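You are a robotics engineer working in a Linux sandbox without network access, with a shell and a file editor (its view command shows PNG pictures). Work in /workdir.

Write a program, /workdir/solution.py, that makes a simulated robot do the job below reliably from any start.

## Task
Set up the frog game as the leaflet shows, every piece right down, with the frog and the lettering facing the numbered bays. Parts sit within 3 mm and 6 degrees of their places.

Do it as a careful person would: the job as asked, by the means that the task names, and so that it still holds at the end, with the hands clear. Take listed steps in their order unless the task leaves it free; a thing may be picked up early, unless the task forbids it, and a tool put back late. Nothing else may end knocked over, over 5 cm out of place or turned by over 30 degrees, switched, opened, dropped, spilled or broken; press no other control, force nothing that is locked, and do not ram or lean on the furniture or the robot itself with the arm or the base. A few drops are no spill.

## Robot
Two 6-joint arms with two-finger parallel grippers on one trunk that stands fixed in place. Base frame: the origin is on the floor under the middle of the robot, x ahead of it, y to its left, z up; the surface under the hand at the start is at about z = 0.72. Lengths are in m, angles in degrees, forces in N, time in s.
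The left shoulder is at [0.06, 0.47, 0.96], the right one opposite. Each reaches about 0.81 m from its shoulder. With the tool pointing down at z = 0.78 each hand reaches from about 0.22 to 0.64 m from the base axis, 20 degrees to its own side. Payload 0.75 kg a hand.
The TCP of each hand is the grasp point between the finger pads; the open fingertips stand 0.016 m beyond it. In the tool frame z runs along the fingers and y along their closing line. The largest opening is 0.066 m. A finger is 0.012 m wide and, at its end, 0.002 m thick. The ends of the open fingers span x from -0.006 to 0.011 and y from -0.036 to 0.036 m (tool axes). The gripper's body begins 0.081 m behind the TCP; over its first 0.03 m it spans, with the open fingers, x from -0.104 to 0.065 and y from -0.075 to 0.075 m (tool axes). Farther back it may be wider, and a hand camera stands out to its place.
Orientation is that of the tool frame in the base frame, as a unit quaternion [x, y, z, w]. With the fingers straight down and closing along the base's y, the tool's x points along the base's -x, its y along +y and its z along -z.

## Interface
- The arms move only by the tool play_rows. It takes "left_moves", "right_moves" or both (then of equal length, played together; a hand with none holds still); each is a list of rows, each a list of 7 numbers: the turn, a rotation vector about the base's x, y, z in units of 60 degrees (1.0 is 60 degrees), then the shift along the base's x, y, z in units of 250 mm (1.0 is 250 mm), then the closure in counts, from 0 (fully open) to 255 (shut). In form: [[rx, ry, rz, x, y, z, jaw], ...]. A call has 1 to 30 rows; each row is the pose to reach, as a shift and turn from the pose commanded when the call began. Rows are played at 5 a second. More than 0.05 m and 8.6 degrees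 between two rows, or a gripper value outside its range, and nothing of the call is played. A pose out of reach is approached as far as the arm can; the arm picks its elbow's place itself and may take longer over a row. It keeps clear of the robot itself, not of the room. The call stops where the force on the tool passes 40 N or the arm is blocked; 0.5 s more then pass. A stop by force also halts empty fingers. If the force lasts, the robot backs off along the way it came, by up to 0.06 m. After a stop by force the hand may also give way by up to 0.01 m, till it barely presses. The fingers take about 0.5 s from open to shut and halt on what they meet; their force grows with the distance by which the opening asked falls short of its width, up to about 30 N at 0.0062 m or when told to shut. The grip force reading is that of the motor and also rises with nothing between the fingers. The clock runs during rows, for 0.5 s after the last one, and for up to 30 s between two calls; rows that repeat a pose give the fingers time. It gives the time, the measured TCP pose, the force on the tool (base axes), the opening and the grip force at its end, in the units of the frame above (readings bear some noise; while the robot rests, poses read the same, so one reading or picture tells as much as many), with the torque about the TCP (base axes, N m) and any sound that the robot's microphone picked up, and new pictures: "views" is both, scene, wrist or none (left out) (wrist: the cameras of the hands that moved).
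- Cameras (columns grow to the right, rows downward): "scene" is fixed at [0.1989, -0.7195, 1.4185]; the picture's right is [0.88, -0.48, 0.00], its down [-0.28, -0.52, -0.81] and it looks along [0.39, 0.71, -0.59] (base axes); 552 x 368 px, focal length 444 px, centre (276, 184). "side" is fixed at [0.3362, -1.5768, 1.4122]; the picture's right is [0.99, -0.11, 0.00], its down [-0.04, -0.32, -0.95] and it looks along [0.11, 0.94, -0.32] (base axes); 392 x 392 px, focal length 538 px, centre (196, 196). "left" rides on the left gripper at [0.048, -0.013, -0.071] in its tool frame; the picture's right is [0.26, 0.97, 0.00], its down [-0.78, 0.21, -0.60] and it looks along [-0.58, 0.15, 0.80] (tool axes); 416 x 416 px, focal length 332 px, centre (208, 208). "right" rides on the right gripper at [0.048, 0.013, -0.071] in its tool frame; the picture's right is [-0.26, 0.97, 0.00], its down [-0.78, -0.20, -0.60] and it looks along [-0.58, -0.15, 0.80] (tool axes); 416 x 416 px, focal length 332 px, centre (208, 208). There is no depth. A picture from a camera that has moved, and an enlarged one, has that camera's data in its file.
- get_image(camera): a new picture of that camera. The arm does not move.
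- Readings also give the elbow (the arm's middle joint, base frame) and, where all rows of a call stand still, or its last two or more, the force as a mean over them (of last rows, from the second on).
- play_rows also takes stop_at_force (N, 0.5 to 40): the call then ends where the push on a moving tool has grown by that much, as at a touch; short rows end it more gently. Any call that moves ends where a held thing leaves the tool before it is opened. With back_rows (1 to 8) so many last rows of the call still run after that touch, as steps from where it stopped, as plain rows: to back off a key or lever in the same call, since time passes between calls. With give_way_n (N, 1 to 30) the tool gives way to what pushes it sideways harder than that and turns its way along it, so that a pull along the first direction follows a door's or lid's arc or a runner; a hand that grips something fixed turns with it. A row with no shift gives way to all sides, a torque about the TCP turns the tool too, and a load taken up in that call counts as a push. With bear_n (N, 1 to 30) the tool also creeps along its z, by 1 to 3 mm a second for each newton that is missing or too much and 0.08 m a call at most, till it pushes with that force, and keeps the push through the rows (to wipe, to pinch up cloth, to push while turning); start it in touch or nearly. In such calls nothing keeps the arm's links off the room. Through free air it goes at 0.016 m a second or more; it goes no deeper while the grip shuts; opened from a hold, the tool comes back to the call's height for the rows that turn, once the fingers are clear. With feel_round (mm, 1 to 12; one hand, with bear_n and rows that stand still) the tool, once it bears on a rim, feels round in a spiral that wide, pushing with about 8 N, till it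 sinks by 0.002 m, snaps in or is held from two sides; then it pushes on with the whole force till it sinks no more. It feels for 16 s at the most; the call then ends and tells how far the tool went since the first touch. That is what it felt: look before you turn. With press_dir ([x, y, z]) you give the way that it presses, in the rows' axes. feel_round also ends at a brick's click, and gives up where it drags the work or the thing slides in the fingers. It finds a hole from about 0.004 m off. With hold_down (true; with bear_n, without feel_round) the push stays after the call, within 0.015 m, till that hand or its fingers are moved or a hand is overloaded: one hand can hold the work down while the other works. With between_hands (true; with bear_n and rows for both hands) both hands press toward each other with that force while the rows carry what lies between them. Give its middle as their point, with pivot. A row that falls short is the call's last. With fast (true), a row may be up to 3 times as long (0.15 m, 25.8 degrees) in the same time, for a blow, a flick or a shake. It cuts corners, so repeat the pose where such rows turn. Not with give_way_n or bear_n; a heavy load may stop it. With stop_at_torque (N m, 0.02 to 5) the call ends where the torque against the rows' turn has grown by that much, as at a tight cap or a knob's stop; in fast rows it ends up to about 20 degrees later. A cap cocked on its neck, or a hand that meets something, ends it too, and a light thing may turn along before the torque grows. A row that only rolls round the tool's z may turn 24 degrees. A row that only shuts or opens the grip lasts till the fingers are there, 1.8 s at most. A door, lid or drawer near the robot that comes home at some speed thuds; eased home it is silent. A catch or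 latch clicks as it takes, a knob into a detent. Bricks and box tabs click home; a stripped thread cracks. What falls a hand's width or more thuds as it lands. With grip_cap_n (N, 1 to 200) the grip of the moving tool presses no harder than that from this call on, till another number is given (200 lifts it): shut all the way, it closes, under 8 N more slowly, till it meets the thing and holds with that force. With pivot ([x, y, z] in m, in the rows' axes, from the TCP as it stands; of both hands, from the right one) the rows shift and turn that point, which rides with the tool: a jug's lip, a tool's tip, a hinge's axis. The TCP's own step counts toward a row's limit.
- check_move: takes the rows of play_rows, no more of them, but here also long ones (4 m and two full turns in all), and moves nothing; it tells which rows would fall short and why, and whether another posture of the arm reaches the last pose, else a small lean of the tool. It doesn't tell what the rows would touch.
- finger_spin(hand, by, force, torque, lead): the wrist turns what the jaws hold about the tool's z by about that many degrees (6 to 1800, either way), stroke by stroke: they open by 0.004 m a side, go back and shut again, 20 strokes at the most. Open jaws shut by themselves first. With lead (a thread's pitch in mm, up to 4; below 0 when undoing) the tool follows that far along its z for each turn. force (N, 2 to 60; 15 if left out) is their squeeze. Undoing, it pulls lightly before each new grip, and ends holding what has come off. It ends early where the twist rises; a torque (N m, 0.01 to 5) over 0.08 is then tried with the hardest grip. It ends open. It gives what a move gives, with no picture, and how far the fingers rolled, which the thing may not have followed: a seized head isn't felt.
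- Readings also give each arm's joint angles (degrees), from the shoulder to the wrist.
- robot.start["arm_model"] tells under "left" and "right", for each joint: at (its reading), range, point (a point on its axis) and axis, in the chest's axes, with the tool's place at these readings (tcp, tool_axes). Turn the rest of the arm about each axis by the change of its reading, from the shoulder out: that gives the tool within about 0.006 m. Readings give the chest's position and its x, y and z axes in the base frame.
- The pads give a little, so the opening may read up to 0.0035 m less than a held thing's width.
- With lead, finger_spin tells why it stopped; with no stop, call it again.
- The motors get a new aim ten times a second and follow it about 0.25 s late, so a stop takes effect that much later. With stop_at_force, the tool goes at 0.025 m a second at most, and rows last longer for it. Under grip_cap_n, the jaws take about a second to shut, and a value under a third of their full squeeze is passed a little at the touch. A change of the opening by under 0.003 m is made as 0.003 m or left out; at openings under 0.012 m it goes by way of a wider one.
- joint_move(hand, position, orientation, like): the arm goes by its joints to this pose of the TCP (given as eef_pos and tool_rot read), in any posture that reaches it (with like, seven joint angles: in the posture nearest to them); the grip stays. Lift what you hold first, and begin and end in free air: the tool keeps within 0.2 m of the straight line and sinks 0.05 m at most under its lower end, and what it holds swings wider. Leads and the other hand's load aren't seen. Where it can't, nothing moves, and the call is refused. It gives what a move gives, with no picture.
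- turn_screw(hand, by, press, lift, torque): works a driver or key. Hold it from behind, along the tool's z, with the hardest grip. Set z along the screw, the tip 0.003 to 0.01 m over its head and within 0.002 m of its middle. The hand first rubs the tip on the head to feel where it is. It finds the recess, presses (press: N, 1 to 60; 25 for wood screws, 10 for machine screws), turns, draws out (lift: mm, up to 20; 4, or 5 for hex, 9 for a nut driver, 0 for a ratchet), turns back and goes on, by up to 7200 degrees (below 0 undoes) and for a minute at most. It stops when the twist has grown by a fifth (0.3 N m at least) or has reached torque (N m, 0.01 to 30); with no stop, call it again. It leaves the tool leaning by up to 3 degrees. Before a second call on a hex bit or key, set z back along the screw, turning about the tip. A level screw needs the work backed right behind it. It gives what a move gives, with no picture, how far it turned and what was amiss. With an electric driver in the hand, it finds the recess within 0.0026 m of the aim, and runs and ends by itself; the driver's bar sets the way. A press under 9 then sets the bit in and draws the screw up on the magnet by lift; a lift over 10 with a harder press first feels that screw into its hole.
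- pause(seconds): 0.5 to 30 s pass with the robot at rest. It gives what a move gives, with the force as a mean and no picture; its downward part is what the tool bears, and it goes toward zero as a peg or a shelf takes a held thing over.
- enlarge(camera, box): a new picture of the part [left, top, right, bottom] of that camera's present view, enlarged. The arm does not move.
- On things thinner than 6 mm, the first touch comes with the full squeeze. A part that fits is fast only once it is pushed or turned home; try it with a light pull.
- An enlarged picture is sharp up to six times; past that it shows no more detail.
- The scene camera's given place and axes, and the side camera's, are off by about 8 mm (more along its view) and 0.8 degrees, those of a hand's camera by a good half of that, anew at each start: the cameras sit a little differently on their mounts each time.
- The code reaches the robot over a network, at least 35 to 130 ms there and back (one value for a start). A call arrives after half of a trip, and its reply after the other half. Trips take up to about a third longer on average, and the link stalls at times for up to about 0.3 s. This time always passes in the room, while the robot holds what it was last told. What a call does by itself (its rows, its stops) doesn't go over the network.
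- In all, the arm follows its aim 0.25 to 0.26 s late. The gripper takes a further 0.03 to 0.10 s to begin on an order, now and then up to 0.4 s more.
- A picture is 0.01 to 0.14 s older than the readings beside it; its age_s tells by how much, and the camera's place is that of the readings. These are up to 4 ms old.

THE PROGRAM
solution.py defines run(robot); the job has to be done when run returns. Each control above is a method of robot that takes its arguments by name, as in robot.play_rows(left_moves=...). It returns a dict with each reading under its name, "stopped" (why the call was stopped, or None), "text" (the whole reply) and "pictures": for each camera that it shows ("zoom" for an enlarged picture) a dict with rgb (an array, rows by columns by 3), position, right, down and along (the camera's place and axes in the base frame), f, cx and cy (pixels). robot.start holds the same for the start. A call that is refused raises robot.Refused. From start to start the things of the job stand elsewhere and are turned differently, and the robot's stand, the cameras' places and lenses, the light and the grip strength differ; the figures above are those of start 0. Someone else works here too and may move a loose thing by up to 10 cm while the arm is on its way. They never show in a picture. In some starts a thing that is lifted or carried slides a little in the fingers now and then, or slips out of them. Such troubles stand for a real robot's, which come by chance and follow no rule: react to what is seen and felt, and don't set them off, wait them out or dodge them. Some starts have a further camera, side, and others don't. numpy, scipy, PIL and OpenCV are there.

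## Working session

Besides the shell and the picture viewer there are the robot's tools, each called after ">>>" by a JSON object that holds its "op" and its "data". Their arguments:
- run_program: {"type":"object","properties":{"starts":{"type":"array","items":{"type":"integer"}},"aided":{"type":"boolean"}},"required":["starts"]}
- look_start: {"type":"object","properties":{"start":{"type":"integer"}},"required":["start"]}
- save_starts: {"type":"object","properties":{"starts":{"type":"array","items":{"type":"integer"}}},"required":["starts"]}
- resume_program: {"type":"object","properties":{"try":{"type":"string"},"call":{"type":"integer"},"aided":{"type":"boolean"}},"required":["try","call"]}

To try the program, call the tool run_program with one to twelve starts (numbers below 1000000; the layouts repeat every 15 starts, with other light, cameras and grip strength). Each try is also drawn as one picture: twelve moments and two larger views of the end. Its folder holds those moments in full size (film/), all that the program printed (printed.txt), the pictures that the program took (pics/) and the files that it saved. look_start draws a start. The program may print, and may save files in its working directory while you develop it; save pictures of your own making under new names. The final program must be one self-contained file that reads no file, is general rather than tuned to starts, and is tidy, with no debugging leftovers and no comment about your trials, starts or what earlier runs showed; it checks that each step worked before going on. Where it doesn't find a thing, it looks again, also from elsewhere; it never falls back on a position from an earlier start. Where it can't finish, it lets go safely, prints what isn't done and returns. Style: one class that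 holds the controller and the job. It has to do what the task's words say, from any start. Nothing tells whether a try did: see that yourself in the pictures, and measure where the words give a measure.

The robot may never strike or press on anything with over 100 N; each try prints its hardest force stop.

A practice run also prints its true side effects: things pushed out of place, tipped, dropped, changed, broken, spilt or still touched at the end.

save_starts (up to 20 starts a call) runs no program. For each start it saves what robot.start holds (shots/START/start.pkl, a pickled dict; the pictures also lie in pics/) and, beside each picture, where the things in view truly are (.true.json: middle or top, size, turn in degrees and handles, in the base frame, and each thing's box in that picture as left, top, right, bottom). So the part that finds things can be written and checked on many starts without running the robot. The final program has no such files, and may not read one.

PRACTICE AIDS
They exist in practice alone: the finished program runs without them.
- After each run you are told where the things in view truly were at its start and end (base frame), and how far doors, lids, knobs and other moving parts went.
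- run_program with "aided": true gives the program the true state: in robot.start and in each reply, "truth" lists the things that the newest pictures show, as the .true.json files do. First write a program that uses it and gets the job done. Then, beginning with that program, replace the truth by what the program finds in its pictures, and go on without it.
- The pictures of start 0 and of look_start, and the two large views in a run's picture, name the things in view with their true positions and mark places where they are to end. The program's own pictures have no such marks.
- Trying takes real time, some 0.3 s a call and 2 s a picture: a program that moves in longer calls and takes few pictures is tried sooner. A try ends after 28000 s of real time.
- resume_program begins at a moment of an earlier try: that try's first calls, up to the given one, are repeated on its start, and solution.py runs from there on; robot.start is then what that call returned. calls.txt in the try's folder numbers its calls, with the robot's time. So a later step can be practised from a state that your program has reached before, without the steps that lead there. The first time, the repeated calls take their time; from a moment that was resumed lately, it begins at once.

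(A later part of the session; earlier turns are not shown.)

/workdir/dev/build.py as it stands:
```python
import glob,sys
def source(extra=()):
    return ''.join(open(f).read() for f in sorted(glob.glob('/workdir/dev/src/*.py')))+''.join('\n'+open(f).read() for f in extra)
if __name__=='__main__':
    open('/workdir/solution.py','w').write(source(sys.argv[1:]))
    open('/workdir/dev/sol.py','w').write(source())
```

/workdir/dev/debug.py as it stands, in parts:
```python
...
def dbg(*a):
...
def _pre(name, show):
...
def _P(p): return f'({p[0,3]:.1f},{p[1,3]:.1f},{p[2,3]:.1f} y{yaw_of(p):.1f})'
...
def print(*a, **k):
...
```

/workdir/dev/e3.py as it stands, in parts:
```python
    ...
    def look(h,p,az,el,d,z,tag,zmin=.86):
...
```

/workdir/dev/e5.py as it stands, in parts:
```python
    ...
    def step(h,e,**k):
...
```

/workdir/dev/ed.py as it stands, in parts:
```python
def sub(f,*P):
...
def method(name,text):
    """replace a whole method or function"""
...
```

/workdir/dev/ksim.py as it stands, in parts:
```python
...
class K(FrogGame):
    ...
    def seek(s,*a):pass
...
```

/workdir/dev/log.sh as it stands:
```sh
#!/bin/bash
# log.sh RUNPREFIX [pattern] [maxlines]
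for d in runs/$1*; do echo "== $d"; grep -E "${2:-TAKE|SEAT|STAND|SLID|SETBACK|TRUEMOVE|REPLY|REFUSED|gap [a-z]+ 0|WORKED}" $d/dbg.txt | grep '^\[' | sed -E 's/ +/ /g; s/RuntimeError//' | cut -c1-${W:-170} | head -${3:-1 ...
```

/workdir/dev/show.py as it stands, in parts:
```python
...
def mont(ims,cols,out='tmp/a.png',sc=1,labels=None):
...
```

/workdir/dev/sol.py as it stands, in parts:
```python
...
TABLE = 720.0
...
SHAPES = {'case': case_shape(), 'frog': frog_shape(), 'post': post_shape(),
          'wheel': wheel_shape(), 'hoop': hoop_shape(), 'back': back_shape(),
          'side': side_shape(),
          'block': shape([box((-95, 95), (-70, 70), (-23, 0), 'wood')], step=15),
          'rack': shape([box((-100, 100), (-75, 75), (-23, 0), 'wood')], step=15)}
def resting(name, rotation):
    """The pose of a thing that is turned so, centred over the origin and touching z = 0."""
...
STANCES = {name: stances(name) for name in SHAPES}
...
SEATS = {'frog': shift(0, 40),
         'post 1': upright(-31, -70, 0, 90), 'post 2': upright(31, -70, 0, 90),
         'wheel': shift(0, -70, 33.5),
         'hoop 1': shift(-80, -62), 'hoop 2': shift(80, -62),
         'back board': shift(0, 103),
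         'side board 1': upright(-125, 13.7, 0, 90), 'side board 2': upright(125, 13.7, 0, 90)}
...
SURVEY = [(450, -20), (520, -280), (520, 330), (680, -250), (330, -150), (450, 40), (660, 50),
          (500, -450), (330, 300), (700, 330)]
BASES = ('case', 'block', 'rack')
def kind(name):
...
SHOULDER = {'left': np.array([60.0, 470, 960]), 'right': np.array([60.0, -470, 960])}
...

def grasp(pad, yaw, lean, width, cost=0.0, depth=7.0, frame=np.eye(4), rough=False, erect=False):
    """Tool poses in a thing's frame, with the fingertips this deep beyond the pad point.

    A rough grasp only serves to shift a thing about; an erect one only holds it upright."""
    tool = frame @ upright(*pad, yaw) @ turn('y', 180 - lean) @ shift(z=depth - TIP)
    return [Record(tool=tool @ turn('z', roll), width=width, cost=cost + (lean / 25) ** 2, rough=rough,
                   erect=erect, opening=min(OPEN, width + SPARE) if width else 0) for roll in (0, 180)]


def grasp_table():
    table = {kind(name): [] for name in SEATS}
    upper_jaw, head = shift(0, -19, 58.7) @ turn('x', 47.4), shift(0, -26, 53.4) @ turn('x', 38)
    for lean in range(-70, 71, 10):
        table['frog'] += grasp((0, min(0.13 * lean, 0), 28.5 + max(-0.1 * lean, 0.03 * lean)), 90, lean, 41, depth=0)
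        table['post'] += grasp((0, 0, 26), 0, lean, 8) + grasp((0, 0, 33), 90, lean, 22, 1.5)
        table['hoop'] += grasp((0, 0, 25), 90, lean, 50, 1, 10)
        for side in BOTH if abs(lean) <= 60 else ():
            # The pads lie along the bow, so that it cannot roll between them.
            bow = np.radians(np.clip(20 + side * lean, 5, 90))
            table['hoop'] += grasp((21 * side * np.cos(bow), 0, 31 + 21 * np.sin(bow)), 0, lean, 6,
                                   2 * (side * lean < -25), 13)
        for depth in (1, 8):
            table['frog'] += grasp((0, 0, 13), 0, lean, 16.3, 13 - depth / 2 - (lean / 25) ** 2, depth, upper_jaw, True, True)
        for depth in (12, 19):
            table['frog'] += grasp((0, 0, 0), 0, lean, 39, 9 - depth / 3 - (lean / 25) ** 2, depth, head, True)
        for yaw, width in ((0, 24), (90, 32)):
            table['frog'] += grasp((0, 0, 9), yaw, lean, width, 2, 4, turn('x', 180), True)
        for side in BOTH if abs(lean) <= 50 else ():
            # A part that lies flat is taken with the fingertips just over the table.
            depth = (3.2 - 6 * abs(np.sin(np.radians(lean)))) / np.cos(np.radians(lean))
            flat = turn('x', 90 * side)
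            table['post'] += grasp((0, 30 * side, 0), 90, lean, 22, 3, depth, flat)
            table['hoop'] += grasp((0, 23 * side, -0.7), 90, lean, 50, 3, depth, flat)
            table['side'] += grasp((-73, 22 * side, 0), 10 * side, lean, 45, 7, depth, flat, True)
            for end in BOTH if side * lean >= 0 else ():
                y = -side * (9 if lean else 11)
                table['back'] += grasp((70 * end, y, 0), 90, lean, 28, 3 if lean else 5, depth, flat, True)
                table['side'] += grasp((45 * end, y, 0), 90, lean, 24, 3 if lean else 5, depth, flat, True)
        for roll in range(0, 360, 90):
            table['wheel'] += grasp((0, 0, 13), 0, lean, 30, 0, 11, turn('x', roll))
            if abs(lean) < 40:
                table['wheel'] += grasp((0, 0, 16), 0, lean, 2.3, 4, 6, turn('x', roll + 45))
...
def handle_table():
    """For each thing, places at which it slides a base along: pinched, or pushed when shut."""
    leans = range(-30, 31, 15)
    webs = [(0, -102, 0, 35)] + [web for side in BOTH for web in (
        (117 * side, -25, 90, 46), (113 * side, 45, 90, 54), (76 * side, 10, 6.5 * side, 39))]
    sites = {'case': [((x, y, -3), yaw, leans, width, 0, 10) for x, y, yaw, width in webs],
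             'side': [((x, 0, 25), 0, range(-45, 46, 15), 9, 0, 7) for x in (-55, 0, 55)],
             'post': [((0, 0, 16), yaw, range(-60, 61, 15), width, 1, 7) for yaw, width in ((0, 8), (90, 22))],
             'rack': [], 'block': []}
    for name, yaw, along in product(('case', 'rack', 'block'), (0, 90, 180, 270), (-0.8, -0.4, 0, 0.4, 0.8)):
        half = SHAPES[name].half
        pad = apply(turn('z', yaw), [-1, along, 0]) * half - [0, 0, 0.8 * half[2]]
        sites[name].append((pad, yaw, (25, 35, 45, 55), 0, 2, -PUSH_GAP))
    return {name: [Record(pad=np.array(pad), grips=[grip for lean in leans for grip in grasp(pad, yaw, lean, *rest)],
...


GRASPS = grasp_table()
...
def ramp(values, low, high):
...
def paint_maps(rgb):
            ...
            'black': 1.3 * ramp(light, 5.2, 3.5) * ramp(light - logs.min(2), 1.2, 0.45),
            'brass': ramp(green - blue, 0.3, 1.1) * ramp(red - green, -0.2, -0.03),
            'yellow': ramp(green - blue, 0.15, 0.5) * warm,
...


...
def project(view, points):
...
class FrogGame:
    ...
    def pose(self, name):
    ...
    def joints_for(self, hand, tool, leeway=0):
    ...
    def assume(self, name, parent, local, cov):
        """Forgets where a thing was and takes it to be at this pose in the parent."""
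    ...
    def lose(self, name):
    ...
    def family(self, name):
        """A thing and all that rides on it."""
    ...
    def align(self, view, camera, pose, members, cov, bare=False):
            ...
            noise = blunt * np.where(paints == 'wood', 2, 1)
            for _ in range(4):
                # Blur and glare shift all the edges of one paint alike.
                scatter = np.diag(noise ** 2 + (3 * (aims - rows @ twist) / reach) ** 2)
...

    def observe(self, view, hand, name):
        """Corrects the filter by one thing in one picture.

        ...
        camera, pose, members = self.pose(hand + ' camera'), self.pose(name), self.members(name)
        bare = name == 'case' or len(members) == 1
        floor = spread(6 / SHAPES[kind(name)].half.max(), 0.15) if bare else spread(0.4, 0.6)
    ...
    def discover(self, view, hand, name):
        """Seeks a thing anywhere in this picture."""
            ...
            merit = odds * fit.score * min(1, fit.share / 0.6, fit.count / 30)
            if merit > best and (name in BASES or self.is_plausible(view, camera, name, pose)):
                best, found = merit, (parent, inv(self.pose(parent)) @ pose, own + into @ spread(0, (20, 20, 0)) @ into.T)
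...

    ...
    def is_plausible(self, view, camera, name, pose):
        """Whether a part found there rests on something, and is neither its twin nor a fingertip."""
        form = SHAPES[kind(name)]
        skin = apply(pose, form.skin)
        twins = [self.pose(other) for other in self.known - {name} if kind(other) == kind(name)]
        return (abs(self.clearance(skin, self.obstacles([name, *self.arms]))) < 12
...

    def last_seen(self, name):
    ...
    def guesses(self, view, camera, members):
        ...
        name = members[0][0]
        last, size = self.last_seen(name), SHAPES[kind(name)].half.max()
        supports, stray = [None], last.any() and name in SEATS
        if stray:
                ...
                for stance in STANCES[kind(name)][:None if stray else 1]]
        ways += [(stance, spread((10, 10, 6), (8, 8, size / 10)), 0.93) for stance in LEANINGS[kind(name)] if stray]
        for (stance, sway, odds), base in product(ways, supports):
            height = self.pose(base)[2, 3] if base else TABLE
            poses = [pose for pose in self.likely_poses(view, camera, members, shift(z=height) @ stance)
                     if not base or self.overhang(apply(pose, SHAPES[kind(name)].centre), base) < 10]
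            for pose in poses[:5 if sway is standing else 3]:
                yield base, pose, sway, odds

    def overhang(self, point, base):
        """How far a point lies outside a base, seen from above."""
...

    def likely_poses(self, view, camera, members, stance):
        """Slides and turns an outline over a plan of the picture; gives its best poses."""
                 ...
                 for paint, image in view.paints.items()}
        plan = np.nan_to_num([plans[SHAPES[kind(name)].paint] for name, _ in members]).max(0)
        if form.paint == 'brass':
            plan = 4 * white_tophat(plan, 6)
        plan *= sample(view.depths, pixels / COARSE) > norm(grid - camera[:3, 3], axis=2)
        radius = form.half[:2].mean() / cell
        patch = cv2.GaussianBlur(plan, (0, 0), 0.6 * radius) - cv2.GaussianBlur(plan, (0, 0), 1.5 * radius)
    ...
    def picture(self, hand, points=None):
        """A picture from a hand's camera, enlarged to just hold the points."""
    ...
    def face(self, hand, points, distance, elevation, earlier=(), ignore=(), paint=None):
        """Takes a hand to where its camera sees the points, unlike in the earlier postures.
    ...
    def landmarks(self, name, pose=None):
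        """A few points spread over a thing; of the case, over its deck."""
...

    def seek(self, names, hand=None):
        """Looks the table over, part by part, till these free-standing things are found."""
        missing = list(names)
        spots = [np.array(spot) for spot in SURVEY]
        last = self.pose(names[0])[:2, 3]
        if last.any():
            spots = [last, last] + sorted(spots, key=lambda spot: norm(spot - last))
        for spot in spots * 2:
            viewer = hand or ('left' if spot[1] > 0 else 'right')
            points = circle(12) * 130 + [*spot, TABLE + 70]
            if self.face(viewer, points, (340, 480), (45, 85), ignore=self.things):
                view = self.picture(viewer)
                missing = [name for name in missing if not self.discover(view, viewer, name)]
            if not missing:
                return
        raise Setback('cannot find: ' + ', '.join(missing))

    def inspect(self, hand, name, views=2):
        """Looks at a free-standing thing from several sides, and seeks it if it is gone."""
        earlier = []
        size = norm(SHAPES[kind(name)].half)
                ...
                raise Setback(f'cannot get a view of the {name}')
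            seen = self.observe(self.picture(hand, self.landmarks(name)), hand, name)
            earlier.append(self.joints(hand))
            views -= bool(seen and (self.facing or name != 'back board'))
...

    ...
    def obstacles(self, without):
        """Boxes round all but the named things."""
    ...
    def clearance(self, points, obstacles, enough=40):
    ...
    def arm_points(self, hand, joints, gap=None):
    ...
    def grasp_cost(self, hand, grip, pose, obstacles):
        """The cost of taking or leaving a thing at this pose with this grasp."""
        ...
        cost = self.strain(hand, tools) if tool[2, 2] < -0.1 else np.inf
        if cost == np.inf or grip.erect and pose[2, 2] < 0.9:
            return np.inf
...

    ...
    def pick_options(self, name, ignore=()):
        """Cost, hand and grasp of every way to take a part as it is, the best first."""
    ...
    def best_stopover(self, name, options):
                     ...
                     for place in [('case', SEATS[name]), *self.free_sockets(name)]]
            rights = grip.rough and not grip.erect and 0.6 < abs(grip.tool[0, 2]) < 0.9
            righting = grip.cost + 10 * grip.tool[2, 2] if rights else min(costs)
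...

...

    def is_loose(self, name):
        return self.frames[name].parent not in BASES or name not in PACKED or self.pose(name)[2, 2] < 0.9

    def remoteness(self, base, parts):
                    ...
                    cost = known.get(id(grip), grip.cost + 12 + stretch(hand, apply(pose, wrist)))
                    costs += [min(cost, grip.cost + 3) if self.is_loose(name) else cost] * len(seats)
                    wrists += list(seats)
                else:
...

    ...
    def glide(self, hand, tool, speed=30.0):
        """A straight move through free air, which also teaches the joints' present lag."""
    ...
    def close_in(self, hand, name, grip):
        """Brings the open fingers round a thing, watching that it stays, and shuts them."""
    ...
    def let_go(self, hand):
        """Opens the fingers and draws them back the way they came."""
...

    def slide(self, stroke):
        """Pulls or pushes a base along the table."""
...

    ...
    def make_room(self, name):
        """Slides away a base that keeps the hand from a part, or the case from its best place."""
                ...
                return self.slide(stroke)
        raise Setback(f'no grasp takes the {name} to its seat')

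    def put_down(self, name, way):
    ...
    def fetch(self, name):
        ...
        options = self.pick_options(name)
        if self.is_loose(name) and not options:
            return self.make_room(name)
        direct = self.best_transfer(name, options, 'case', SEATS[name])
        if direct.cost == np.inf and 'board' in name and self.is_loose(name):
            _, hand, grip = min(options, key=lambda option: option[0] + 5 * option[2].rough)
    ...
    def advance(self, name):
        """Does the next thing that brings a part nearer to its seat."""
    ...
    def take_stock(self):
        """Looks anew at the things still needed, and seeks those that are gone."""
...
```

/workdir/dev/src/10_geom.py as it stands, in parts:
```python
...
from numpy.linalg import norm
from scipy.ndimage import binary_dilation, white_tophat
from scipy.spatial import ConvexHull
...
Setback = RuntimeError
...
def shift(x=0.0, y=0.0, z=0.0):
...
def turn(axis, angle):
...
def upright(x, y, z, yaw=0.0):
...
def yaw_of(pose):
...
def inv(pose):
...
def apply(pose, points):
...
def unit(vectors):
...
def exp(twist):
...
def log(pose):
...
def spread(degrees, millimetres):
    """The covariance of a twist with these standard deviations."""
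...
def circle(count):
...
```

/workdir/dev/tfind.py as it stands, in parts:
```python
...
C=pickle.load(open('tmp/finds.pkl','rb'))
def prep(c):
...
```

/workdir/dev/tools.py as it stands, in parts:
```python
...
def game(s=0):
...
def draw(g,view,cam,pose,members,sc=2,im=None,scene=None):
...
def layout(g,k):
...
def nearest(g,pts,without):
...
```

```bash
cd /workdir && export OMP_NUM_THREADS=1 && cat > dev/gfind.py <<'E'
from tfind import *
ims=[]
for a in sys.argv[1:]:
    c=C[int(a)];g,view,h,name=prep(c);form=SHAPES[kind(name)];L=[];old=g.align
    def al(view,camera,pose,members,cov,*r):
        f=old(view,camera,pose,members,cov,*r);L.append((norm(apply(pose,form.centre)-c['truth']) if c['truth'] is not None else 999,f,pose,camera,g.is_plausible(view,camera,name,pose@exp(f.twist))));return f
    g.align=al;r=g.discover(view,h,name)
    S=lambda L:' '.join(f'{e:.0f}mm:{f.score:.2f}/{f.count:.0f}/{f.share:.2f}{"+" if ok else "-"}' for e,f,p,_,ok in L)
    near=sorted(L,key=lambda l:l[0])[:4];top=sorted(L,key=lambda l:-l[1].score*min(1,l[1].share/.6,l[1].count/30))[:3]
    print(a,r,len(L),'near',S(near),'| top',S(top))
    for e,f,p,cam,_ in (max(near,key=lambda l:l[1].score),top[0]):
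        im=draw(g,view,cam,p@exp(f.twist),[(name,np.eye(4))],2);x,y=(project(view,apply(inv(cam)@p,form.centre))*2).astype(int).clip(130,702)
        ims.append(im[y-130:y+130,x-130:x+130].copy())
mont(ims,4)
E
python3 dev/gfind.py 32 45 54 57 1 49
```

```text
32 False 104 near 88mm:0.49/105/0.92+ 109mm:0.18/111/0.84+ 134mm:0.49/114/0.91+ 134mm:0.47/103/0.86+ | top 149mm:0.59/133/0.77+ 136mm:0.56/162/1.00+ 200mm:0.51/155/1.00+
45 False 107 near 66mm:0.07/173/1.00+ 66mm:0.09/153/0.96+ 66mm:0.07/159/0.97+ 67mm:0.07/173/1.00+ | top 246mm:0.69/117/0.82- 243mm:0.55/87/0.91+ 243mm:0.49/105/0.92+
54 False 102 near 4mm:0.42/165/1.00+ 4mm:0.39/168/1.00+ 4mm:0.43/166/1.00+ 4mm:0.44/168/1.00+ | top 156mm:0.48/121/0.89+ 129mm:0.47/78/0.83+ 4mm:0.44/168/1.00+
57 False 102 near 1mm:0.53/140/0.84+ 1mm:0.49/141/0.83+ 3mm:0.53/147/0.85+ 3mm:0.57/139/0.82+ | top 32mm:0.61/134/0.81+ 31mm:0.58/151/0.87+ 34mm:0.57/151/0.89+
1 True 84 near 6mm:0.86/54/0.84+ 9mm:0.43/38/0.87+ 9mm:0.27/23/1.00+ 9mm:0.70/58/0.93+ | top 151mm:0.99/35/0.79+ 6mm:0.86/54/0.84+ 12mm:0.80/68/1.00+
49 False 72 near 6mm:0.00/0/0.00+ 64mm:0.06/37/0.50+ 64mm:0.03/35/0.51+ 206mm:0.45/75/1.00- | top 433mm:0.93/54/1.00- 433mm:0.91/48/1.00- 258mm:0.85/43/1.00-
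```

View /workdir/tmp/a.png

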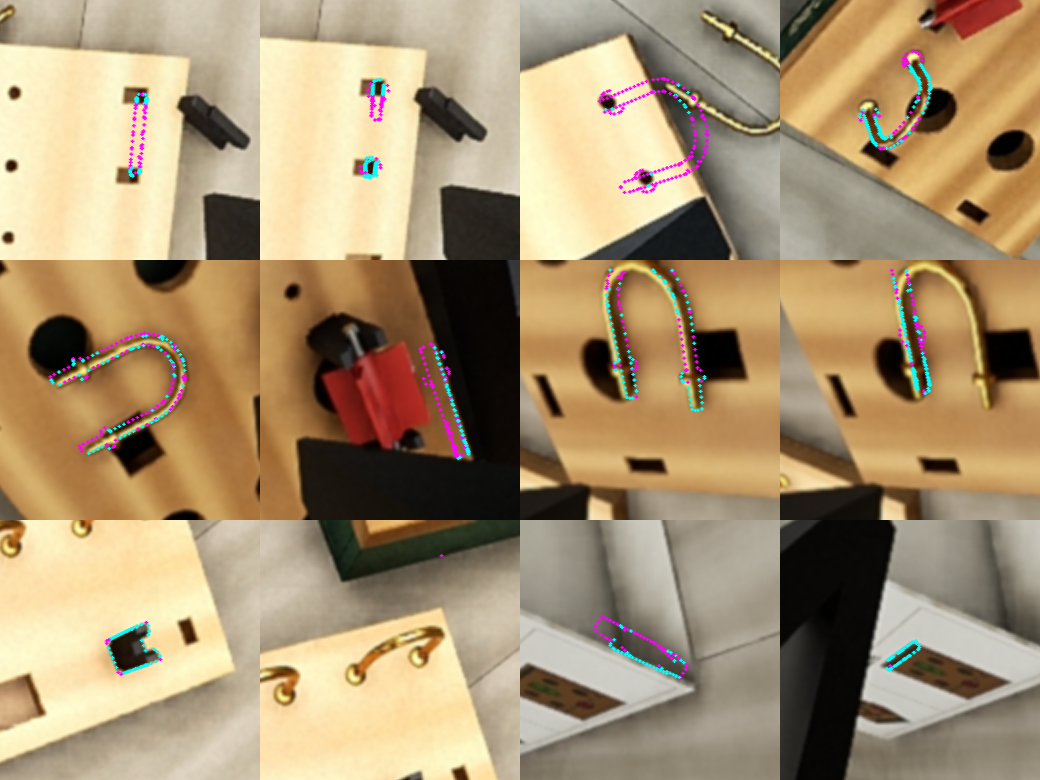

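```bash
cd /workdir && export OMP_NUM_THREADS=1 && cat > tmp/f.py <<'E'
import sys;sys.path.insert(0,'dev')
from tfind import *
ims=[]
for a in (32,45,54,57,40,30):
    c=C[a];g,view,h,name=prep(c);rgb=c['v']['pic']['rgb']
    x,y=project(view,apply(inv(g.pose(h+' camera')),c['truth'])).astype(int).clip(70,346)
    r,gr,b=np.log(cv2.GaussianBlur(rgb.astype('f4'),(0,0),.6)+12).transpose(2,0,1)
    hue=gr-b-1.5*(r-gr)
    for im in (rgb,np.dstack([view.paints['brass']*255]*3),np.dstack([ramp(hue,-.1,.9)*255]*3)):
        ims.append(cv2.resize(im[y-70:y+70,x-70:x+70].astype('u1'),None,fx=1.4,fy=1.4))
mont(ims,6)
E
python3 tmp/f.py
```

```text
(no output)
```

View /workdir/tmp/a.png

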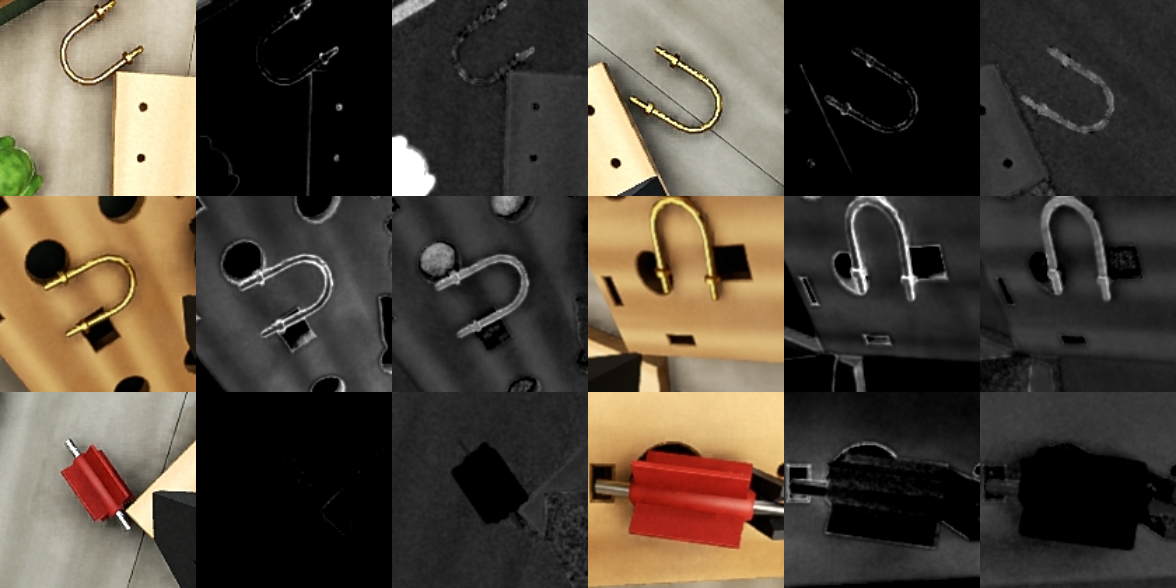

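```bash
cd /workdir && export OMP_NUM_THREADS=1 && cat > tmp/e.py <<'E'
import sys;sys.path.insert(0,'dev')
from ed import *
sub('10','binary_dilation, white_tophat','binary_dilation, grey_closing, white_tophat')
sub('25',"'brass': ramp(green - blue, 0.3, 1.1) * ramp(red - green, -0.2, -0.03),","'brass': grey_closing(ramp(green - blue, 0.3, 1.1) * ramp(red - green, -0.2, -0.03), 5),")
sub('45','''        if form.paint == 'brass':
            plan = 4 * white_tophat(plan, 6)
''','','''        plan = np.nan_to_num([plans''','''        if form.paint == 'brass':
            # A wire leaves only a faint trace in the plan.
            plans['brass'] = np.minimum(8 * white_tophat(np.nan_to_num(plans['brass']), 6), 0.6)
        plan = np.nan_to_num([plans''','''        for _ in range(4):
            peak =''','''        for _ in range(places):
            peak =''','def likely_poses(self, view, camera, members, stance):','def likely_poses(self, view, camera, members, stance, places):',
'''            poses = [pose for pose in self.likely_poses(view, camera, members, shift(z=height) @ stance)
                     if not base or self.overhang(apply(pose, SHAPES[kind(name)].centre), base) < 10]
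            for pose in poses[:5 if sway is standing else 3]:
                yield base, pose, sway, odds
''','''            poses = self.likely_poses(view, camera, members, shift(z=height) @ stance, 8 if stray and odds == 1 else 4)
            poses = [pose for pose in poses if not base or self.overhang(apply(pose, form.centre), base) < 10]
            for pose in poses[:5 if odds == 1 else 3]:
                yield base, pose, sway, odds
''','''        last, size = self.last_seen(name), SHAPES[kind(name)].half.max()
''','''        form = SHAPES[kind(name)]
        last, size = self.last_seen(name), form.half.max()
''','''(8, 8, size / 10)), 0.93)''','''(8, 8, size / 10)), 0.9)''',
'''            if merit > best and (name''','''            if name in self.lost:
                merit *= 1 - 0.15 * ramp(norm((pose[:3, 3] - self.lost[name])[:2]), 70, 250)
            if merit > best and (name''')
E
python3 tmp/e.py && time python3 dev/tfind.py post hoop wheel
```

```text
Counter({('post', 'ok'): 15, ('hoop', 'ok'): 10, ('hoop', 'MISS'): 6, ('wheel', 'ok'): 3, ('post', 'MISS'): 2, ('wheel', 'FALSE'): 2, ('post', 'FALSE'): 1, ('wheel', 'MISS'): 1}) mean s 12.0
32:MISS 33:MISS 34:MISS 35:MISS 38:FALSE20 41:MISS 45:MISS 49:MISS 50:MISS 53:FALSE999 57:MISS 61:FALSE999
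real	4m24.823s
user	7m51.506s
sys	0m10.811s
```

```bash
cd /workdir && cat dev/kdrop.py; sed -n 1,60p dev/ksim.py
```

```text
# kinematic test of dropped parts: args part count seed
from tools import *
a=sys.argv[1:];sys.argv=sys.argv[:1]
from ksim import K
rng=np.random.default_rng(int(a[2]));n=a[0]
for i in range(int(a[1])):
    g=game();g.__class__=K;g.log=[];layout(g,5);t=time.time()
    for p in SEATS:
        if p==n:break
        g.assume(p,'case',SEATS[p],spread(0,0));g.done.add(p)
    if 'board' in n:g.assume('case',None,upright(370,0,782,rng.uniform(0,360)),spread(0,0))
    while True:
        k=rng.integers(len(STANCES[kind(n)]));P=upright(*rng.uniform((280,-500),(700,-100))*[1,-1 if 'board' in n else 1],720,rng.uniform(0,360))@STANCES[kind(n)][k]
        if g.clearance(apply(P,SHAPES[kind(n)].skin),g.obstacles([n,'table',*g.arms]))>5:break
    g.assume(n,None,P,spread(0,0))
    try:
        for _ in range(9):
            if n not in g.done:g.advance(n)
    except Setback as e:g.log.append('FAIL '+str(e))
    print(k,P[:2,3].round(),n in g.done,' '.join(g.log),round(time.time()-t),flush=True)
from tools import *
import traceback
class K(FrogGame):
    def inspect(s,*a):pass
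    def seek(s,*a):pass
    def review(s):pass
    def travel(s,*a,**k):pass
    def withdraw(s):pass
    def take(s,h,n,grip):
        s.log.append(f"{h[0]}:{n.replace(' board','')}({grip.cost:.0f}{'r' if grip.rough else ''})");s.assume(n,h,inv(grip.tool),spread(0,0));s.arms[h].grip=grip
    def seat(s,h,n,b,seat): s.assume(n,b,seat,spread(0,0));s.log+=['via '+b]*int(b!='case' or norm((seat-SEATS[n])[:3,3])>1)
    def hand_over(s,h,n,w):
        if w.cost==np.inf: raise Setback('no handover')
        s.log.append('HO%.0f'%w.cost);s.take(OTHER[h],n,w.grip);s.tries[n]=0
    def stand(s,h,n,p): s.assume(n,None,p,spread(0,0));s.log.append('stand%d,%d'%tuple(p[:2,3]))
    def slide(s,k):
        s.homes.setdefault(k.base,s.pose(k.base));P=k.move@s.pose(k.base);s.frames[k.base].local=P
        s.log.append(f"[{k.hand[0]} {'pull' if k.grip.width else 'push'} {k.base} {P[0,3]:.0f},{P[1,3]:.0f},{yaw_of(P):.0f}]")
for k in map(int,sys.argv[1:]):
    g=game();g.__class__=K;g.log=[];layout(g,k%15);t=time.time()
    try:g.run()
    except Setback as e:g.log.append('FAIL '+str(e))
    except Exception:traceback.print_exc()
    print(k,' '.join(g.log[:40]),{b:int(norm((g.pose(b)-h)[:2,3])) for b,h in g.homes.items()},round(time.time()-t),flush=True)
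```

```bash
cd /workdir && export OMP_NUM_THREADS=1 && cat > tmp/e.py <<'E'
import sys;sys.path.insert(0,'dev')
from ed import *
method('seek','''    def seek(self, names, hand=None):
        """Looks the table over, part by part, till these free-standing things are found."""
        missing, last = list(names), self.last_seen(names[0])[:2]
        looks = [(np.array(spot), 340) for spot in SURVEY]
        if last.any():
            looks = [(last, 340)] + sorted(looks, key=lambda look: norm(look[0] - last))
            small = SHAPES[kind(names[0])].half.max() < 40
            looks[:0] = [(last + step[:2], 220) for step in [np.zeros(3), *circle(5) * 80]] if small else looks[:1]
        for spot, distance in looks * 2:
            viewer = hand or ('left' if spot[1] > 0 else 'right')
            points = np.array([[*spot, TABLE + distance / 5]])
            if self.face(viewer, points, (distance, 1.4 * distance), (45, 85), ignore=self.things):
                view = self.picture(viewer)
                for base in BASES if names[0] in self.lost else ():
                    self.observe(view, viewer, base)
                missing = [name for name in missing if not self.discover(view, viewer, name)]
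            if not missing:
                return
        raise Setback('cannot find: ' + ', '.join(missing))
''')
sub('45','''            seen = self.observe(self.picture(hand, self.landmarks(name)), hand, name)
''','''            view = self.picture(hand, self.landmarks(name))
            seen = self.observe(view, hand, name)
            if not seen and name in BASES and self.observe(view, hand, name, bare=True):
                self.count_riders(view, hand, name)
''','''    def observe(self, view, hand, name):''','''    def observe(self, view, hand, name, bare=False):''',"""bare = name == 'case' or""","""bare = bare or name == 'case' or""",
'''    def inspect(self''','''    def count_riders(self, view, hand, base):
        """Breaks off if a part is missing from a base."""
        for name in self.family(base)[1:]:
            if self.observe(view, hand, name) is False:
                self.lose(name)
                raise Setback(f'the {name} has left the {base}')

    def inspect(self''')
sub('20','''            table['hoop'] += grasp((0, 23 * side, -0.7), 90, lean, 50, 3, depth, flat)
''','''            for y, width in ((10, 22), (-8, 14)):
                table['post'] += grasp((0, y * side, 0), 90, lean, width, 4, depth, flat, True)
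            table['hoop'] += grasp((0, 23 * side, -0.7), 90, lean, 50, 3, depth, flat)
            for bow in range(0, 181, 45):
                pad = apply(shift(0, 31 * side, -0.7) @ turn('z', bow * side), [21.6, 0, 0])
                table['hoop'] += grasp(pad, 90 + bow * side, lean, 6, 4, depth, flat, True)
''','''            table['frog'] += grasp((0, 0, 9), yaw, lean, width, 2, 4, turn('x', 180), True)
''','''            table['frog'] += grasp((0, 0, 9), yaw, lean, width, 2, 4, turn('x', 180), True)
        for yaw, width in ((0, 8), (90, 22)):
            table['post'] += grasp((0, 0, -6), yaw, lean, width, 3, 7, turn('x', 180), True)
''')
sub('80','''        if self.is_loose(name) and not options:
            return self.make_room(name)
''','''        if self.is_loose(name) and not options and self.pick_options(name, self.things):
            return self.make_room(name)
''')
E
python3 tmp/e.py && cat > dev/kstray.py <<'E'
# kinematic test of small parts dropped near where they were taken: args kind count seed
from tools import *
from multiprocessing import Pool
a=sys.argv[1:];sys.argv=sys.argv[:1]
from ksim import K
def one(i):
    rng=np.random.default_rng(i);g=game();g.__class__=K;g.log=[];layout(g,i%15);t=time.time()
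    n=rng.choice([p for p in SEATS if kind(p)==a[0]]).item()
    for p in SEATS:
        if p==n:break
        g.assume(p,'case',SEATS[p],spread(0,0));g.done.add(p)
    for _ in range(6):
        if g.frames[n].parent not in g.arms:at=g.pose(n)[:2,3];g.advance(n)
    g.log=[];form=SHAPES[kind(n)];g.lose(n)
    while True:
        xy=at+rng.normal(size=2)*45;b=next((b for b in BASES if g.overhang([*xy,0],b)<-3),None);S=STANCES[kind(n)];st=S[rng.integers(min(2,len(S)))]
        P=upright(*xy,g.pose(b)[2,3] if b else 720,rng.uniform(0,360))
        if g.clearance(apply(P@st,form.skin),g.obstacles([n,b,'table',*g.arms]))>0:how=str(b);break
        if not b:
            st=resting(kind(n),turn('x',rng.choice([-28,28]))@st)
            if 0<g.clearance(apply(P@st,form.skin),g.obstacles([n,'table',*g.arms]))<4:how='lean';break
    g.assume(n,b,inv(g.pose(b))@P@st,spread(0,0))
    try:
        for _ in range(12):
            if n not in g.done:g.advance(n)
    except Setback as e:g.log.append('FAIL '+str(e)[:12]+' free%d'%len(g.pick_options(n,g.things)))
    return n in g.done,f"{i} {n} {how} {xy.round()} {' '.join(g.log)}",len(g.log)
if __name__=='__main__':
    R=Pool(2).map(one,range(int(a[2]),int(a[2])+int(a[1])),1)
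    print(a[0],sum(r[0] for r in R),'of',len(R),'steps',sorted(Counter(r[2] for r in R).items()))
    for r in R:
        if not r[0]:print(r[1][:150])
E
time python3 dev/kstray.py post 45 0; time python3 dev/kstray.py hoop 30 0
```

```text
post 37 of 45 steps [(1, 12), (2, 6), (3, 12), (4, 8), (5, 6), (7, 1)]
3 post 2 None [ 671. -243.] [r pull case 377,17,-1] FAIL no grasp tak free0
8 post 2 block [ 558. -188.] r:post 2(4r) stand299,-476 FAIL no grasp tak free39
11 post 1 block [ 474. -205.] FAIL no grasp tak free46
12 post 2 block [ 657. -214.] [l pull case 359,-1,-92] [r push block 634,-220,-97] FAIL no grasp tak free0
18 post 2 None [ 612. -211.] [r pull case 377,17,-1] FAIL no grasp tak free0
21 post 1 None [ 731. -281.] [l pull case 339,20,-172] FAIL no grasp tak free0
30 post 1 None [ 633. -246.] [l pull case 356,19,14] FAIL no grasp tak free0
36 post 1 block [ 650. -212.] FAIL no grasp tak free31
hoop 29 of 30 steps [(2, 6), (3, 16), (4, 3), (5, 3), (6, 2)]
13 hoop 2 None [ 309. -373.] [r pull case 412,-93,17] FAIL no grasp tak free41
real	4m25.593s
user	7m18.023s
sys	0m0.383s

real	3m42.066s
user	6m31.246s
sys	0m0.224s
```

```bash
cd /workdir && export OMP_NUM_THREADS=1 && cat > tmp/e.py <<'E'
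import sys;sys.path.insert(0,'dev')
from ed import *
sub('50','''    def is_loose(self''','''    def best_nudge(self, name):
        """A push with the shut fingers that takes a fallen part nearer and into the open."""
        pose, crowd = self.pose(name), self.obstacles([name, *self.arms])
        skin = apply(pose, SHAPES[kind(name)].skin)
        middle, best = skin.mean(0), Record(cost=np.inf)
        for hand, way, far in product(self.arms, circle(16), (35, 65, 95)):
            if any(self.clearance(skin + way * step + [0, 0, 6], crowd) < 1 for step in range(10, far, 10)):
                continue
            end, move = middle + way * far, shift(*way * far)
            outlook = (max(abs(norm(end - SHOULDER[hand]) - 520) - 60, 0) / 5
                       - self.clearance(end + [[0, 0, 45]], crowd, 45) / 3)
            pad = middle + way * (((skin - middle) @ way).min() - 13)
            for yaw, lean in product(range(0, 360, 30), (0, 20, 35, 50)):
                for grip in grasp(pad, yaw, lean, 0, outlook, flat_depth(lean), inv(pose)):
                    cost = grip.cost
                    for share in (0, 1, 0.5):
                        if cost < best.cost:
                            cost += self.grasp_cost(hand, grip, shift(*way * far * share) @ pose, crowd)
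                    if cost < best.cost:
                        best = Record(cost=cost, hand=hand, grip=grip, move=move)
        return best

    def is_loose(self''')
sub('20','''            # A part that lies flat is taken with the fingertips just over the table.
            depth = (3.2 - 6 * abs(np.sin(np.radians(lean)))) / np.cos(np.radians(lean))
            flat = turn('x', 90 * side)
''','''            depth, flat = flat_depth(lean), turn('x', 90 * side)
''','''def grasp_table():''','''def flat_depth(lean):
    """The depth that puts the fingertips just over what a flat part lies on."""
    return (3.2 - 6 * abs(np.sin(np.radians(lean)))) / np.cos(np.radians(lean))


def grasp_table():''')
sub('70','''    def slide(self''','''    def nudge(self, name, push):
        """Pushes a fallen part along, after which it has to be found again."""
        if push.cost == np.inf:
            raise Setback(f'cannot get at the {name}')
        self.close_in(push.hand, name, push.grip)
        self.glide(push.hand, push.move @ self.pose(push.hand), 20)
        self.lose(name)
        self.lost[name] = (push.move @ self.pose(name))[:3, 3]
        self.let_go(push.hand)

    def slide(self''')
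sub('80','''        raise Setback(f'no grasp takes the {name} to its seat')
''','''        if not self.is_loose(name):
            raise Setback(f'no grasp takes the {name} to its seat')
        self.nudge(name, self.best_nudge(name))
        self.take_stock()
''')
s=open('dev/ksim.py').read()
s=s.replace("    def slide(s,k):","""    def take_stock(s):pass
    def nudge(s,n,p):
        if p.cost==np.inf: raise Setback('no nudge')
        P=p.move@s.pose(n);c=apply(P,SHAPES[kind(n)].centre);b=next((b for b in BASES if s.overhang(c,b)<0),None);s.log.append('nudge%d,%d'%tuple(c[:2]))
        if not b and kind(n)!='frog':
            st=min(STANCES[kind(n)],key=lambda t:norm(t[2,:3]-P[2,:3]));P=upright(*c[:2],720,yaw_of(P@inv(st))+s.random.normal()*20)@st
            while s.clearance(apply(P,SHAPES[kind(n)].skin),s.obstacles([n,'table',*s.arms]))<0:P=shift(*unit(p.move[:3,3])*3)@P
        s.assume(n,b,inv(s.pose(b))@P,spread(0,0))
    def slide(s,k):""")
open('dev/ksim.py','w').write(s)
s=open('dev/kstray.py').read()
s=s.replace("range(int(a[2]),int(a[2])+int(a[1]))","eval(a[1])").replace("if not r[0]:","if not r[0] or a[2:]:")
open('dev/kstray.py','w').write(s)
E
python3 tmp/e.py; time python3 dev/kstray.py post 3,8,11,12,18,21,30,36 -v;  python3 dev/kstray.py hoop 13, -v
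```

```text
post 4 of 8 steps [(1, 1), (2, 1), (3, 2), (4, 1), (5, 2), (17, 1)]
3 post 2 None [ 671. -243.] [r pull case 377,17,-1] nudge583,-279 r:post 2(4)
8 post 2 block [ 558. -188.] r:post 2(4r) stand299,-476 nudge406,-466 r:post 2(3) stand256,-433 nudge357,-391 nudge425,-324 r:post 2(3) stand236,-425 
11 post 1 block [ 474. -205.] nudge506,-191 [r pull block 289,-348,-90] r:post 1(4)
12 post 2 block [ 657. -214.] [l pull case 359,-1,-92] [r push block 634,-220,-97] nudge677,-124 FAIL no nudge free0
18 post 2 None [ 612. -211.] [r pull case 377,17,-1] nudge611,-306 r:post 2(3) stand616,-452 r:post 2(4)
21 post 1 None [ 731. -281.] [l pull case 339,20,-172] FAIL no nudge free0
30 post 1 None [ 633. -246.] [l pull case 356,19,14] nudge566,-312 r:post 1(4r) stand586,-363 r:post 1(6)
36 post 1 block [ 650. -212.] FAIL no nudge free31
hoop 1 of 1 steps [(5, 1)]
13 hoop 2 None [ 309. -373.] [r pull case 412,-93,17] nudge375,-305 r:hoop 2(5r) via block r:hoop 2(0)
real	2m57.770s
user	4m8.551s
sys	0m0.083s
```

```bash
cd /workdir && export OMP_NUM_THREADS=1 && cat > tmp/e.py <<'E'
import sys;sys.path.insert(0,'dev')
from ed import *
sub('80','''        if self.is_loose(name) and not options and self.pick_options(name, self.things):
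            return self.make_room(name)
''','',"""        if direct.cost == np.inf and 'board' in name""","""        if options and direct.cost == np.inf and 'board' in name""")
sub('50','''                    costs += [min(cost, grip.cost + 3) if self.is_loose(name) else cost] * len(seats)
''','''                    if self.is_loose(name) and min((rest @ grip.tool)[2, 2] for rest in STANCES[kind(name)]) < -0.3:
                        cost = min(cost, grip.cost + 3)
                    costs += [cost] * len(seats)
''','''            if any(self.clearance(skin + way * step + [0, 0, 6], crowd) < 1 for step in range(10, far, 10)):
                continue
            end, move = middle + way * far, shift(*way * far)
            outlook = (max(abs(norm(end - SHOULDER[hand]) - 520) - 60, 0) / 5
                       - self.clearance(end + [[0, 0, 45]], crowd, 45) / 3)
''','''            end, move = middle + way * far, shift(*way * far)
            before, after = norm([middle, end] - SHOULDER[hand], axis=1)
            if after > max(before, 600) or any(
                    self.clearance(skin + way * step + [0, 0, 6], crowd) < 1 for step in range(10, far, 10)):
                continue
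            outlook = max(abs(after - 520) - 60, 0) / 5 - self.clearance(end + [[0, 0, 45]], crowd, 45) / 3
''')
sub('20',"""             'rack': [], 'block': []}""","""             'hoop': [((0, 0, 14), 90, range(-60, 61, 15), 50, 2, 7)],
             'rack': [], 'block': []}""")
E
python3 tmp/e.py; time python3 dev/kstray.py post 8,11,12,21,36 -v
```

```text
post 3 of 5 steps [(2, 3), (3, 1), (17, 1)]
8 post 2 block [ 558. -188.] r:post 2(4r) stand299,-476 nudge406,-466 r:post 2(3) stand256,-433 nudge357,-391 nudge425,-324 r:post 2(3) stand236,-425 
11 post 1 block [ 474. -205.] [r pull block 315,-333,-90] r:post 1(4)
12 post 2 block [ 657. -214.] [r pull block 567,-255,-102] r:post 2(4)
21 post 1 None [ 731. -281.] [l pull case 339,20,-172] FAIL no nudge free0
36 post 1 block [ 650. -212.] [r pull block 535,-351,-50] r:post 1(4) l:post 1(0)
real	2m51.785s
user	3m27.084s
sys	0m0.183s
```

```bash
cd /workdir && export OMP_NUM_THREADS=1 && cat > tmp/f.py <<'E'
import sys;sys.path.insert(0,'dev')
from tools import *
g=game();layout(g,8);n='post 2'
for p in ('frog','post 1'):g.assume(p,'case',SEATS[p],spread(0,0))
print((g.pose('case')@SEATS[n])[:3,3])
for h in g.arms:
  for p in GRASPS['post']:
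    if p.rough or p.cost<3 or p.width!=22:continue
    t=g.pose('case')@SEATS[n]@p.tool
    if t[2,2]<-.45 and t[1,2]*SHOULDER[h][1]<0:
        j=g.joints_for(h,t,90);print(h,round(p.cost,1),t[:3,2],j.round() if j is not None else j,g.grasp_cost(h,p,g.pose('case')@SEATS[n],g.obstacles([n,*g.arms])),nearest(g,g.arm_points(h,j,p.opening),[n,*g.arms]) if j is not None else '')
E
python3 tmp/f.py | cut -c1-150 | awk 'NR==1||NR%2==0' | head -14
```

```text
[260.    95.82 782.  ]
left 7.3 [-0.25 -0.83 -0.5 ] [ 38.  29. 126.  96.  54.  28.] inf {'case': -1.6, 'post 1': 11.6, 'frog': 21.1}
left 5.5 [-0.22 -0.73 -0.64] [ 42.  25. 125.  86.  44.  41.] 0.04452593075192519 {'post 1': 12.8, 'frog': 19.9, 'case': 24.7}
left 4.1 [-0.19 -0.61 -0.77] [ 46.  22. 122.  70.  37.  60.] 0.0 {'post 1': 18.0, 'frog': 21.0, 'case': 28.4}
left 4.4 [-0.25 -0.83 -0.5 ] [ 38.  29. 127.  95.  55.  28.] inf {'case': -1.2, 'post 1': 11.2, 'frog': 22.6}
left 5.6 [-0.22 -0.73 -0.64] [ 41.  24. 125.  85.  45.  41.] 0.10778853421630255 {'post 1': 12.2, 'frog': 23.8, 'case': 26.7}
left 7.0 [-0.19 -0.61 -0.77] [ 45.  21. 123.  69.  37.  60.] 0.0 {'post 1': 17.8, 'frog': 24.6, 'case': 32.4}
right 7.0 [ 0.19  0.61 -0.77] [ 70.  36.  92.  10.  12. -13.] inf {'case': 18.2, 'block': 18.2, 'rack': 18.2}
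right 5.6 [ 0.22  0.73 -0.64] [  70.   36.  100.  156.    6. -158.] inf {'case': 1.8, 'block': 1.8, 'rack': 1.8}
right 4.4 [ 0.25  0.83 -0.5 ] [  69.   38.  105.  172.   23. -174.] inf {'case': -12.4, 'block': -12.4, 'rack': -12.4}
right 4.1 [ 0.19  0.61 -0.77] [ 70.  38.  91.  10.  12. -12.] inf {'case': 14.5, 'block': 14.5, 'rack': 14.5}
right 5.5 [ 0.22  0.73 -0.64] [  70.   37.   98.  154.    6. -156.] inf {'case': 0.2, 'block': 0.2, 'rack': 0.2}
right 7.3 [ 0.25  0.83 -0.5 ] [  69.   39.  103.  172.   22. -174.] inf {'case': -11.6, 'block': -11.6, 'rack': -11.6}
```

```bash
cd /workdir && export OMP_NUM_THREADS=1 && (python3 dev/ksim.py 0 1 2 3 4 5 6 7 > tmp/k1.txt 2>&1 & sleep 5; python3 dev/ksim.py 8 9 10 11 12 13 14 > tmp/k2.txt 2>&1; wait); cat tmp/k1.txt tmp/k2.txt | grep -v 'is set up' | sed -E 's/[lr]:[a-z]+( [12])?\([0-4]\) ?/./g; s/ -?[0-9]+,-?[0-9]+,-?[0-9]+\]/]/g; s/pull /</g; s/push />/g' | cut -c1-260
```

```text
0 [l <case] r:frog(12r) stand574,-402 .........[l <case] {'case': 0} 6
1 ....[l <case] ..[l <rack] .[l <case] ..[l >rack] [l <case] [r <case] {'case': 3, 'rack': 133} 7
2 [r <case] [l <case] ......[r <case] ...[r <case] [l >case] {'case': 21} 9
3 [l <case] r:frog(3r) stand602,-399 .........[r <case] [l >case] {'case': 13} 8
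4 [l <case] ...r:wheel(5) .via case .....[l <case] {'case': 7} 9
5 ......l:back(6) [l <case] ..[l <case] {'case': 0} 3
6 [l <case] .[l <case] .....[l <rack] [l <case] ...[l >rack] [l >rack] [l >rack] [l <case] {'case': 8, 'rack': 97} 12
7 [l <case] ......[r <case] ...[r <case] [l <case] {'case': 1} 6
8 .[r <case] [r <block] ..[l <case] [l <case] [r <case] [l <case] [l <case] ...[r <case] ...[r >block] {'case': 26, 'block': 18} 26
9 [r <case] [l <case] [l <case] .stand283,-176 .....via case .....[l <case] [l >case] {'case': 44} 22
10 [l <case] r:frog(3r) stand618,-441 ....r:hoop 1(8r) via case .r:hoop 2(8r) .[l <rack] ...[l >rack] [l <case] {'case': 10, 'rack': 25} 20
11 [l <case] r:frog(3r) stand672,-413 .......[r <case] ..[r <case] [l <case] {'case': 17} 9
12 [l <case] .......[l <case] ..[l <case] {'case': 5} 5
13 [r <case] .......[r >case] ..[r <case] {'case': 22} 7
14 [l <case] .stand579,-412 .......[l <case] ..[l <case] {'case': 19} 10
```

```bash
cd /workdir && export OMP_NUM_THREADS=1 && cat > tmp/e.py <<'E'
import sys;sys.path.insert(0,'dev')
from ed import *
sub('20','rough=False, erect=False):','rough=False, erect=None):','an erect one only holds it upright."""','erect ties it to a thing that is or is not upright."""',
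'lean, width, 4, depth, flat, True)','lean, width, 4, depth, flat, True, False)','lean, 6, 4, depth, flat, True)','lean, 6, 4, depth, flat, True, False)')
sub('50','or grip.erect and pose[2, 2] < 0.9:','or grip.erect not in (None, pose[2, 2] > 0.9):','grip.rough and not grip.erect and 0.6','grip.rough and grip.erect is None and 0.6')
E
python3 tmp/e.py; python3 dev/ksim.py 10 | cut -c1-300; W=120 dev/log.sh 035_start220 'TAKE|SLIDE' 12 | cut -c1-70;  sed -i "s/^DROP=.*/DROP=['post 1','post 2','hoop 1','hoop 2']/" dev/x6.py; cat >> dev/debug.py <<'E'
_pre('nudge', lambda g, n, p: dbg('NUDGE', n, _P(g.pose(n)), p.cost, p.move[:3, 3] if p.cost < np.inf else ''))
_pre('hand_over', lambda g, h, n, w: dbg('HANDOVER', h, n, w.cost))
E
python3 dev/build.py dev/debug.py dev/x6.py
```

```text
The game is set up.
10 [l pull case 347,37,175] r:frog(3r) stand618,-441 r:frog(0) r:post 1(1) r:post 2(1) r:wheel(1) [r pull block 557,-309,-123] [r pull case 383,-131,149] r:hoop 1(0) r:hoop 2(0) [r pull case 343,67,180] [l pull rack 551,468,-99] l:back(1) l:side 1(1) l:side 2(0) [l push rack 595,449,-103] [r push bl
== runs/035_start220
[48 124s] SLIDE left case case w 46 at [-117. -28. 2.2] (471.6,122.8,7
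[64 165s] TAKE right frog w 39 cost 2.67 z [ 0.31 0.73 -0.6 ] (582.3,-
[86 224s] TAKE right frog w 41 cost 0.16 z [ 0.11 -0.13 -0.98] (580.9,
[120 308s] TAKE right post 1 w 8 cost 1.44 z [ 0.49 -0.08 -0.87] (474.
[157 406s] TAKE right post 2 w 8 cost 1.44 z [ 0.49 -0.08 -0.87] (466.
[193 501s] TAKE right wheel w 30 cost 1.44 z [ 0.08 0.49 -0.87] (601.1
[226 579s] SLIDE right block block w 0 at [-38. -83.52 19.8 ] (429.4,-
[243 624s] SLIDE left case case w 0 at [ -0. -133.52 4.2 ] (355.0,38.3
[258 664s] TAKE right hoop 1 w 6 cost 1.44 z [ 0.31 0.39 -0.87] (522.7
[294 754s] TAKE right hoop 2 w 6 cost 0.0 z [ 0. -0. -1.] (467.7,-249.
[327 840s] SLIDE right case case w 0 at [ 0. 133.52 4.2 ] (344.0,-49.7
[345 888s] SLIDE left rack side board 1 w 9 at [-55. 0. 34.] (594.8,42
```

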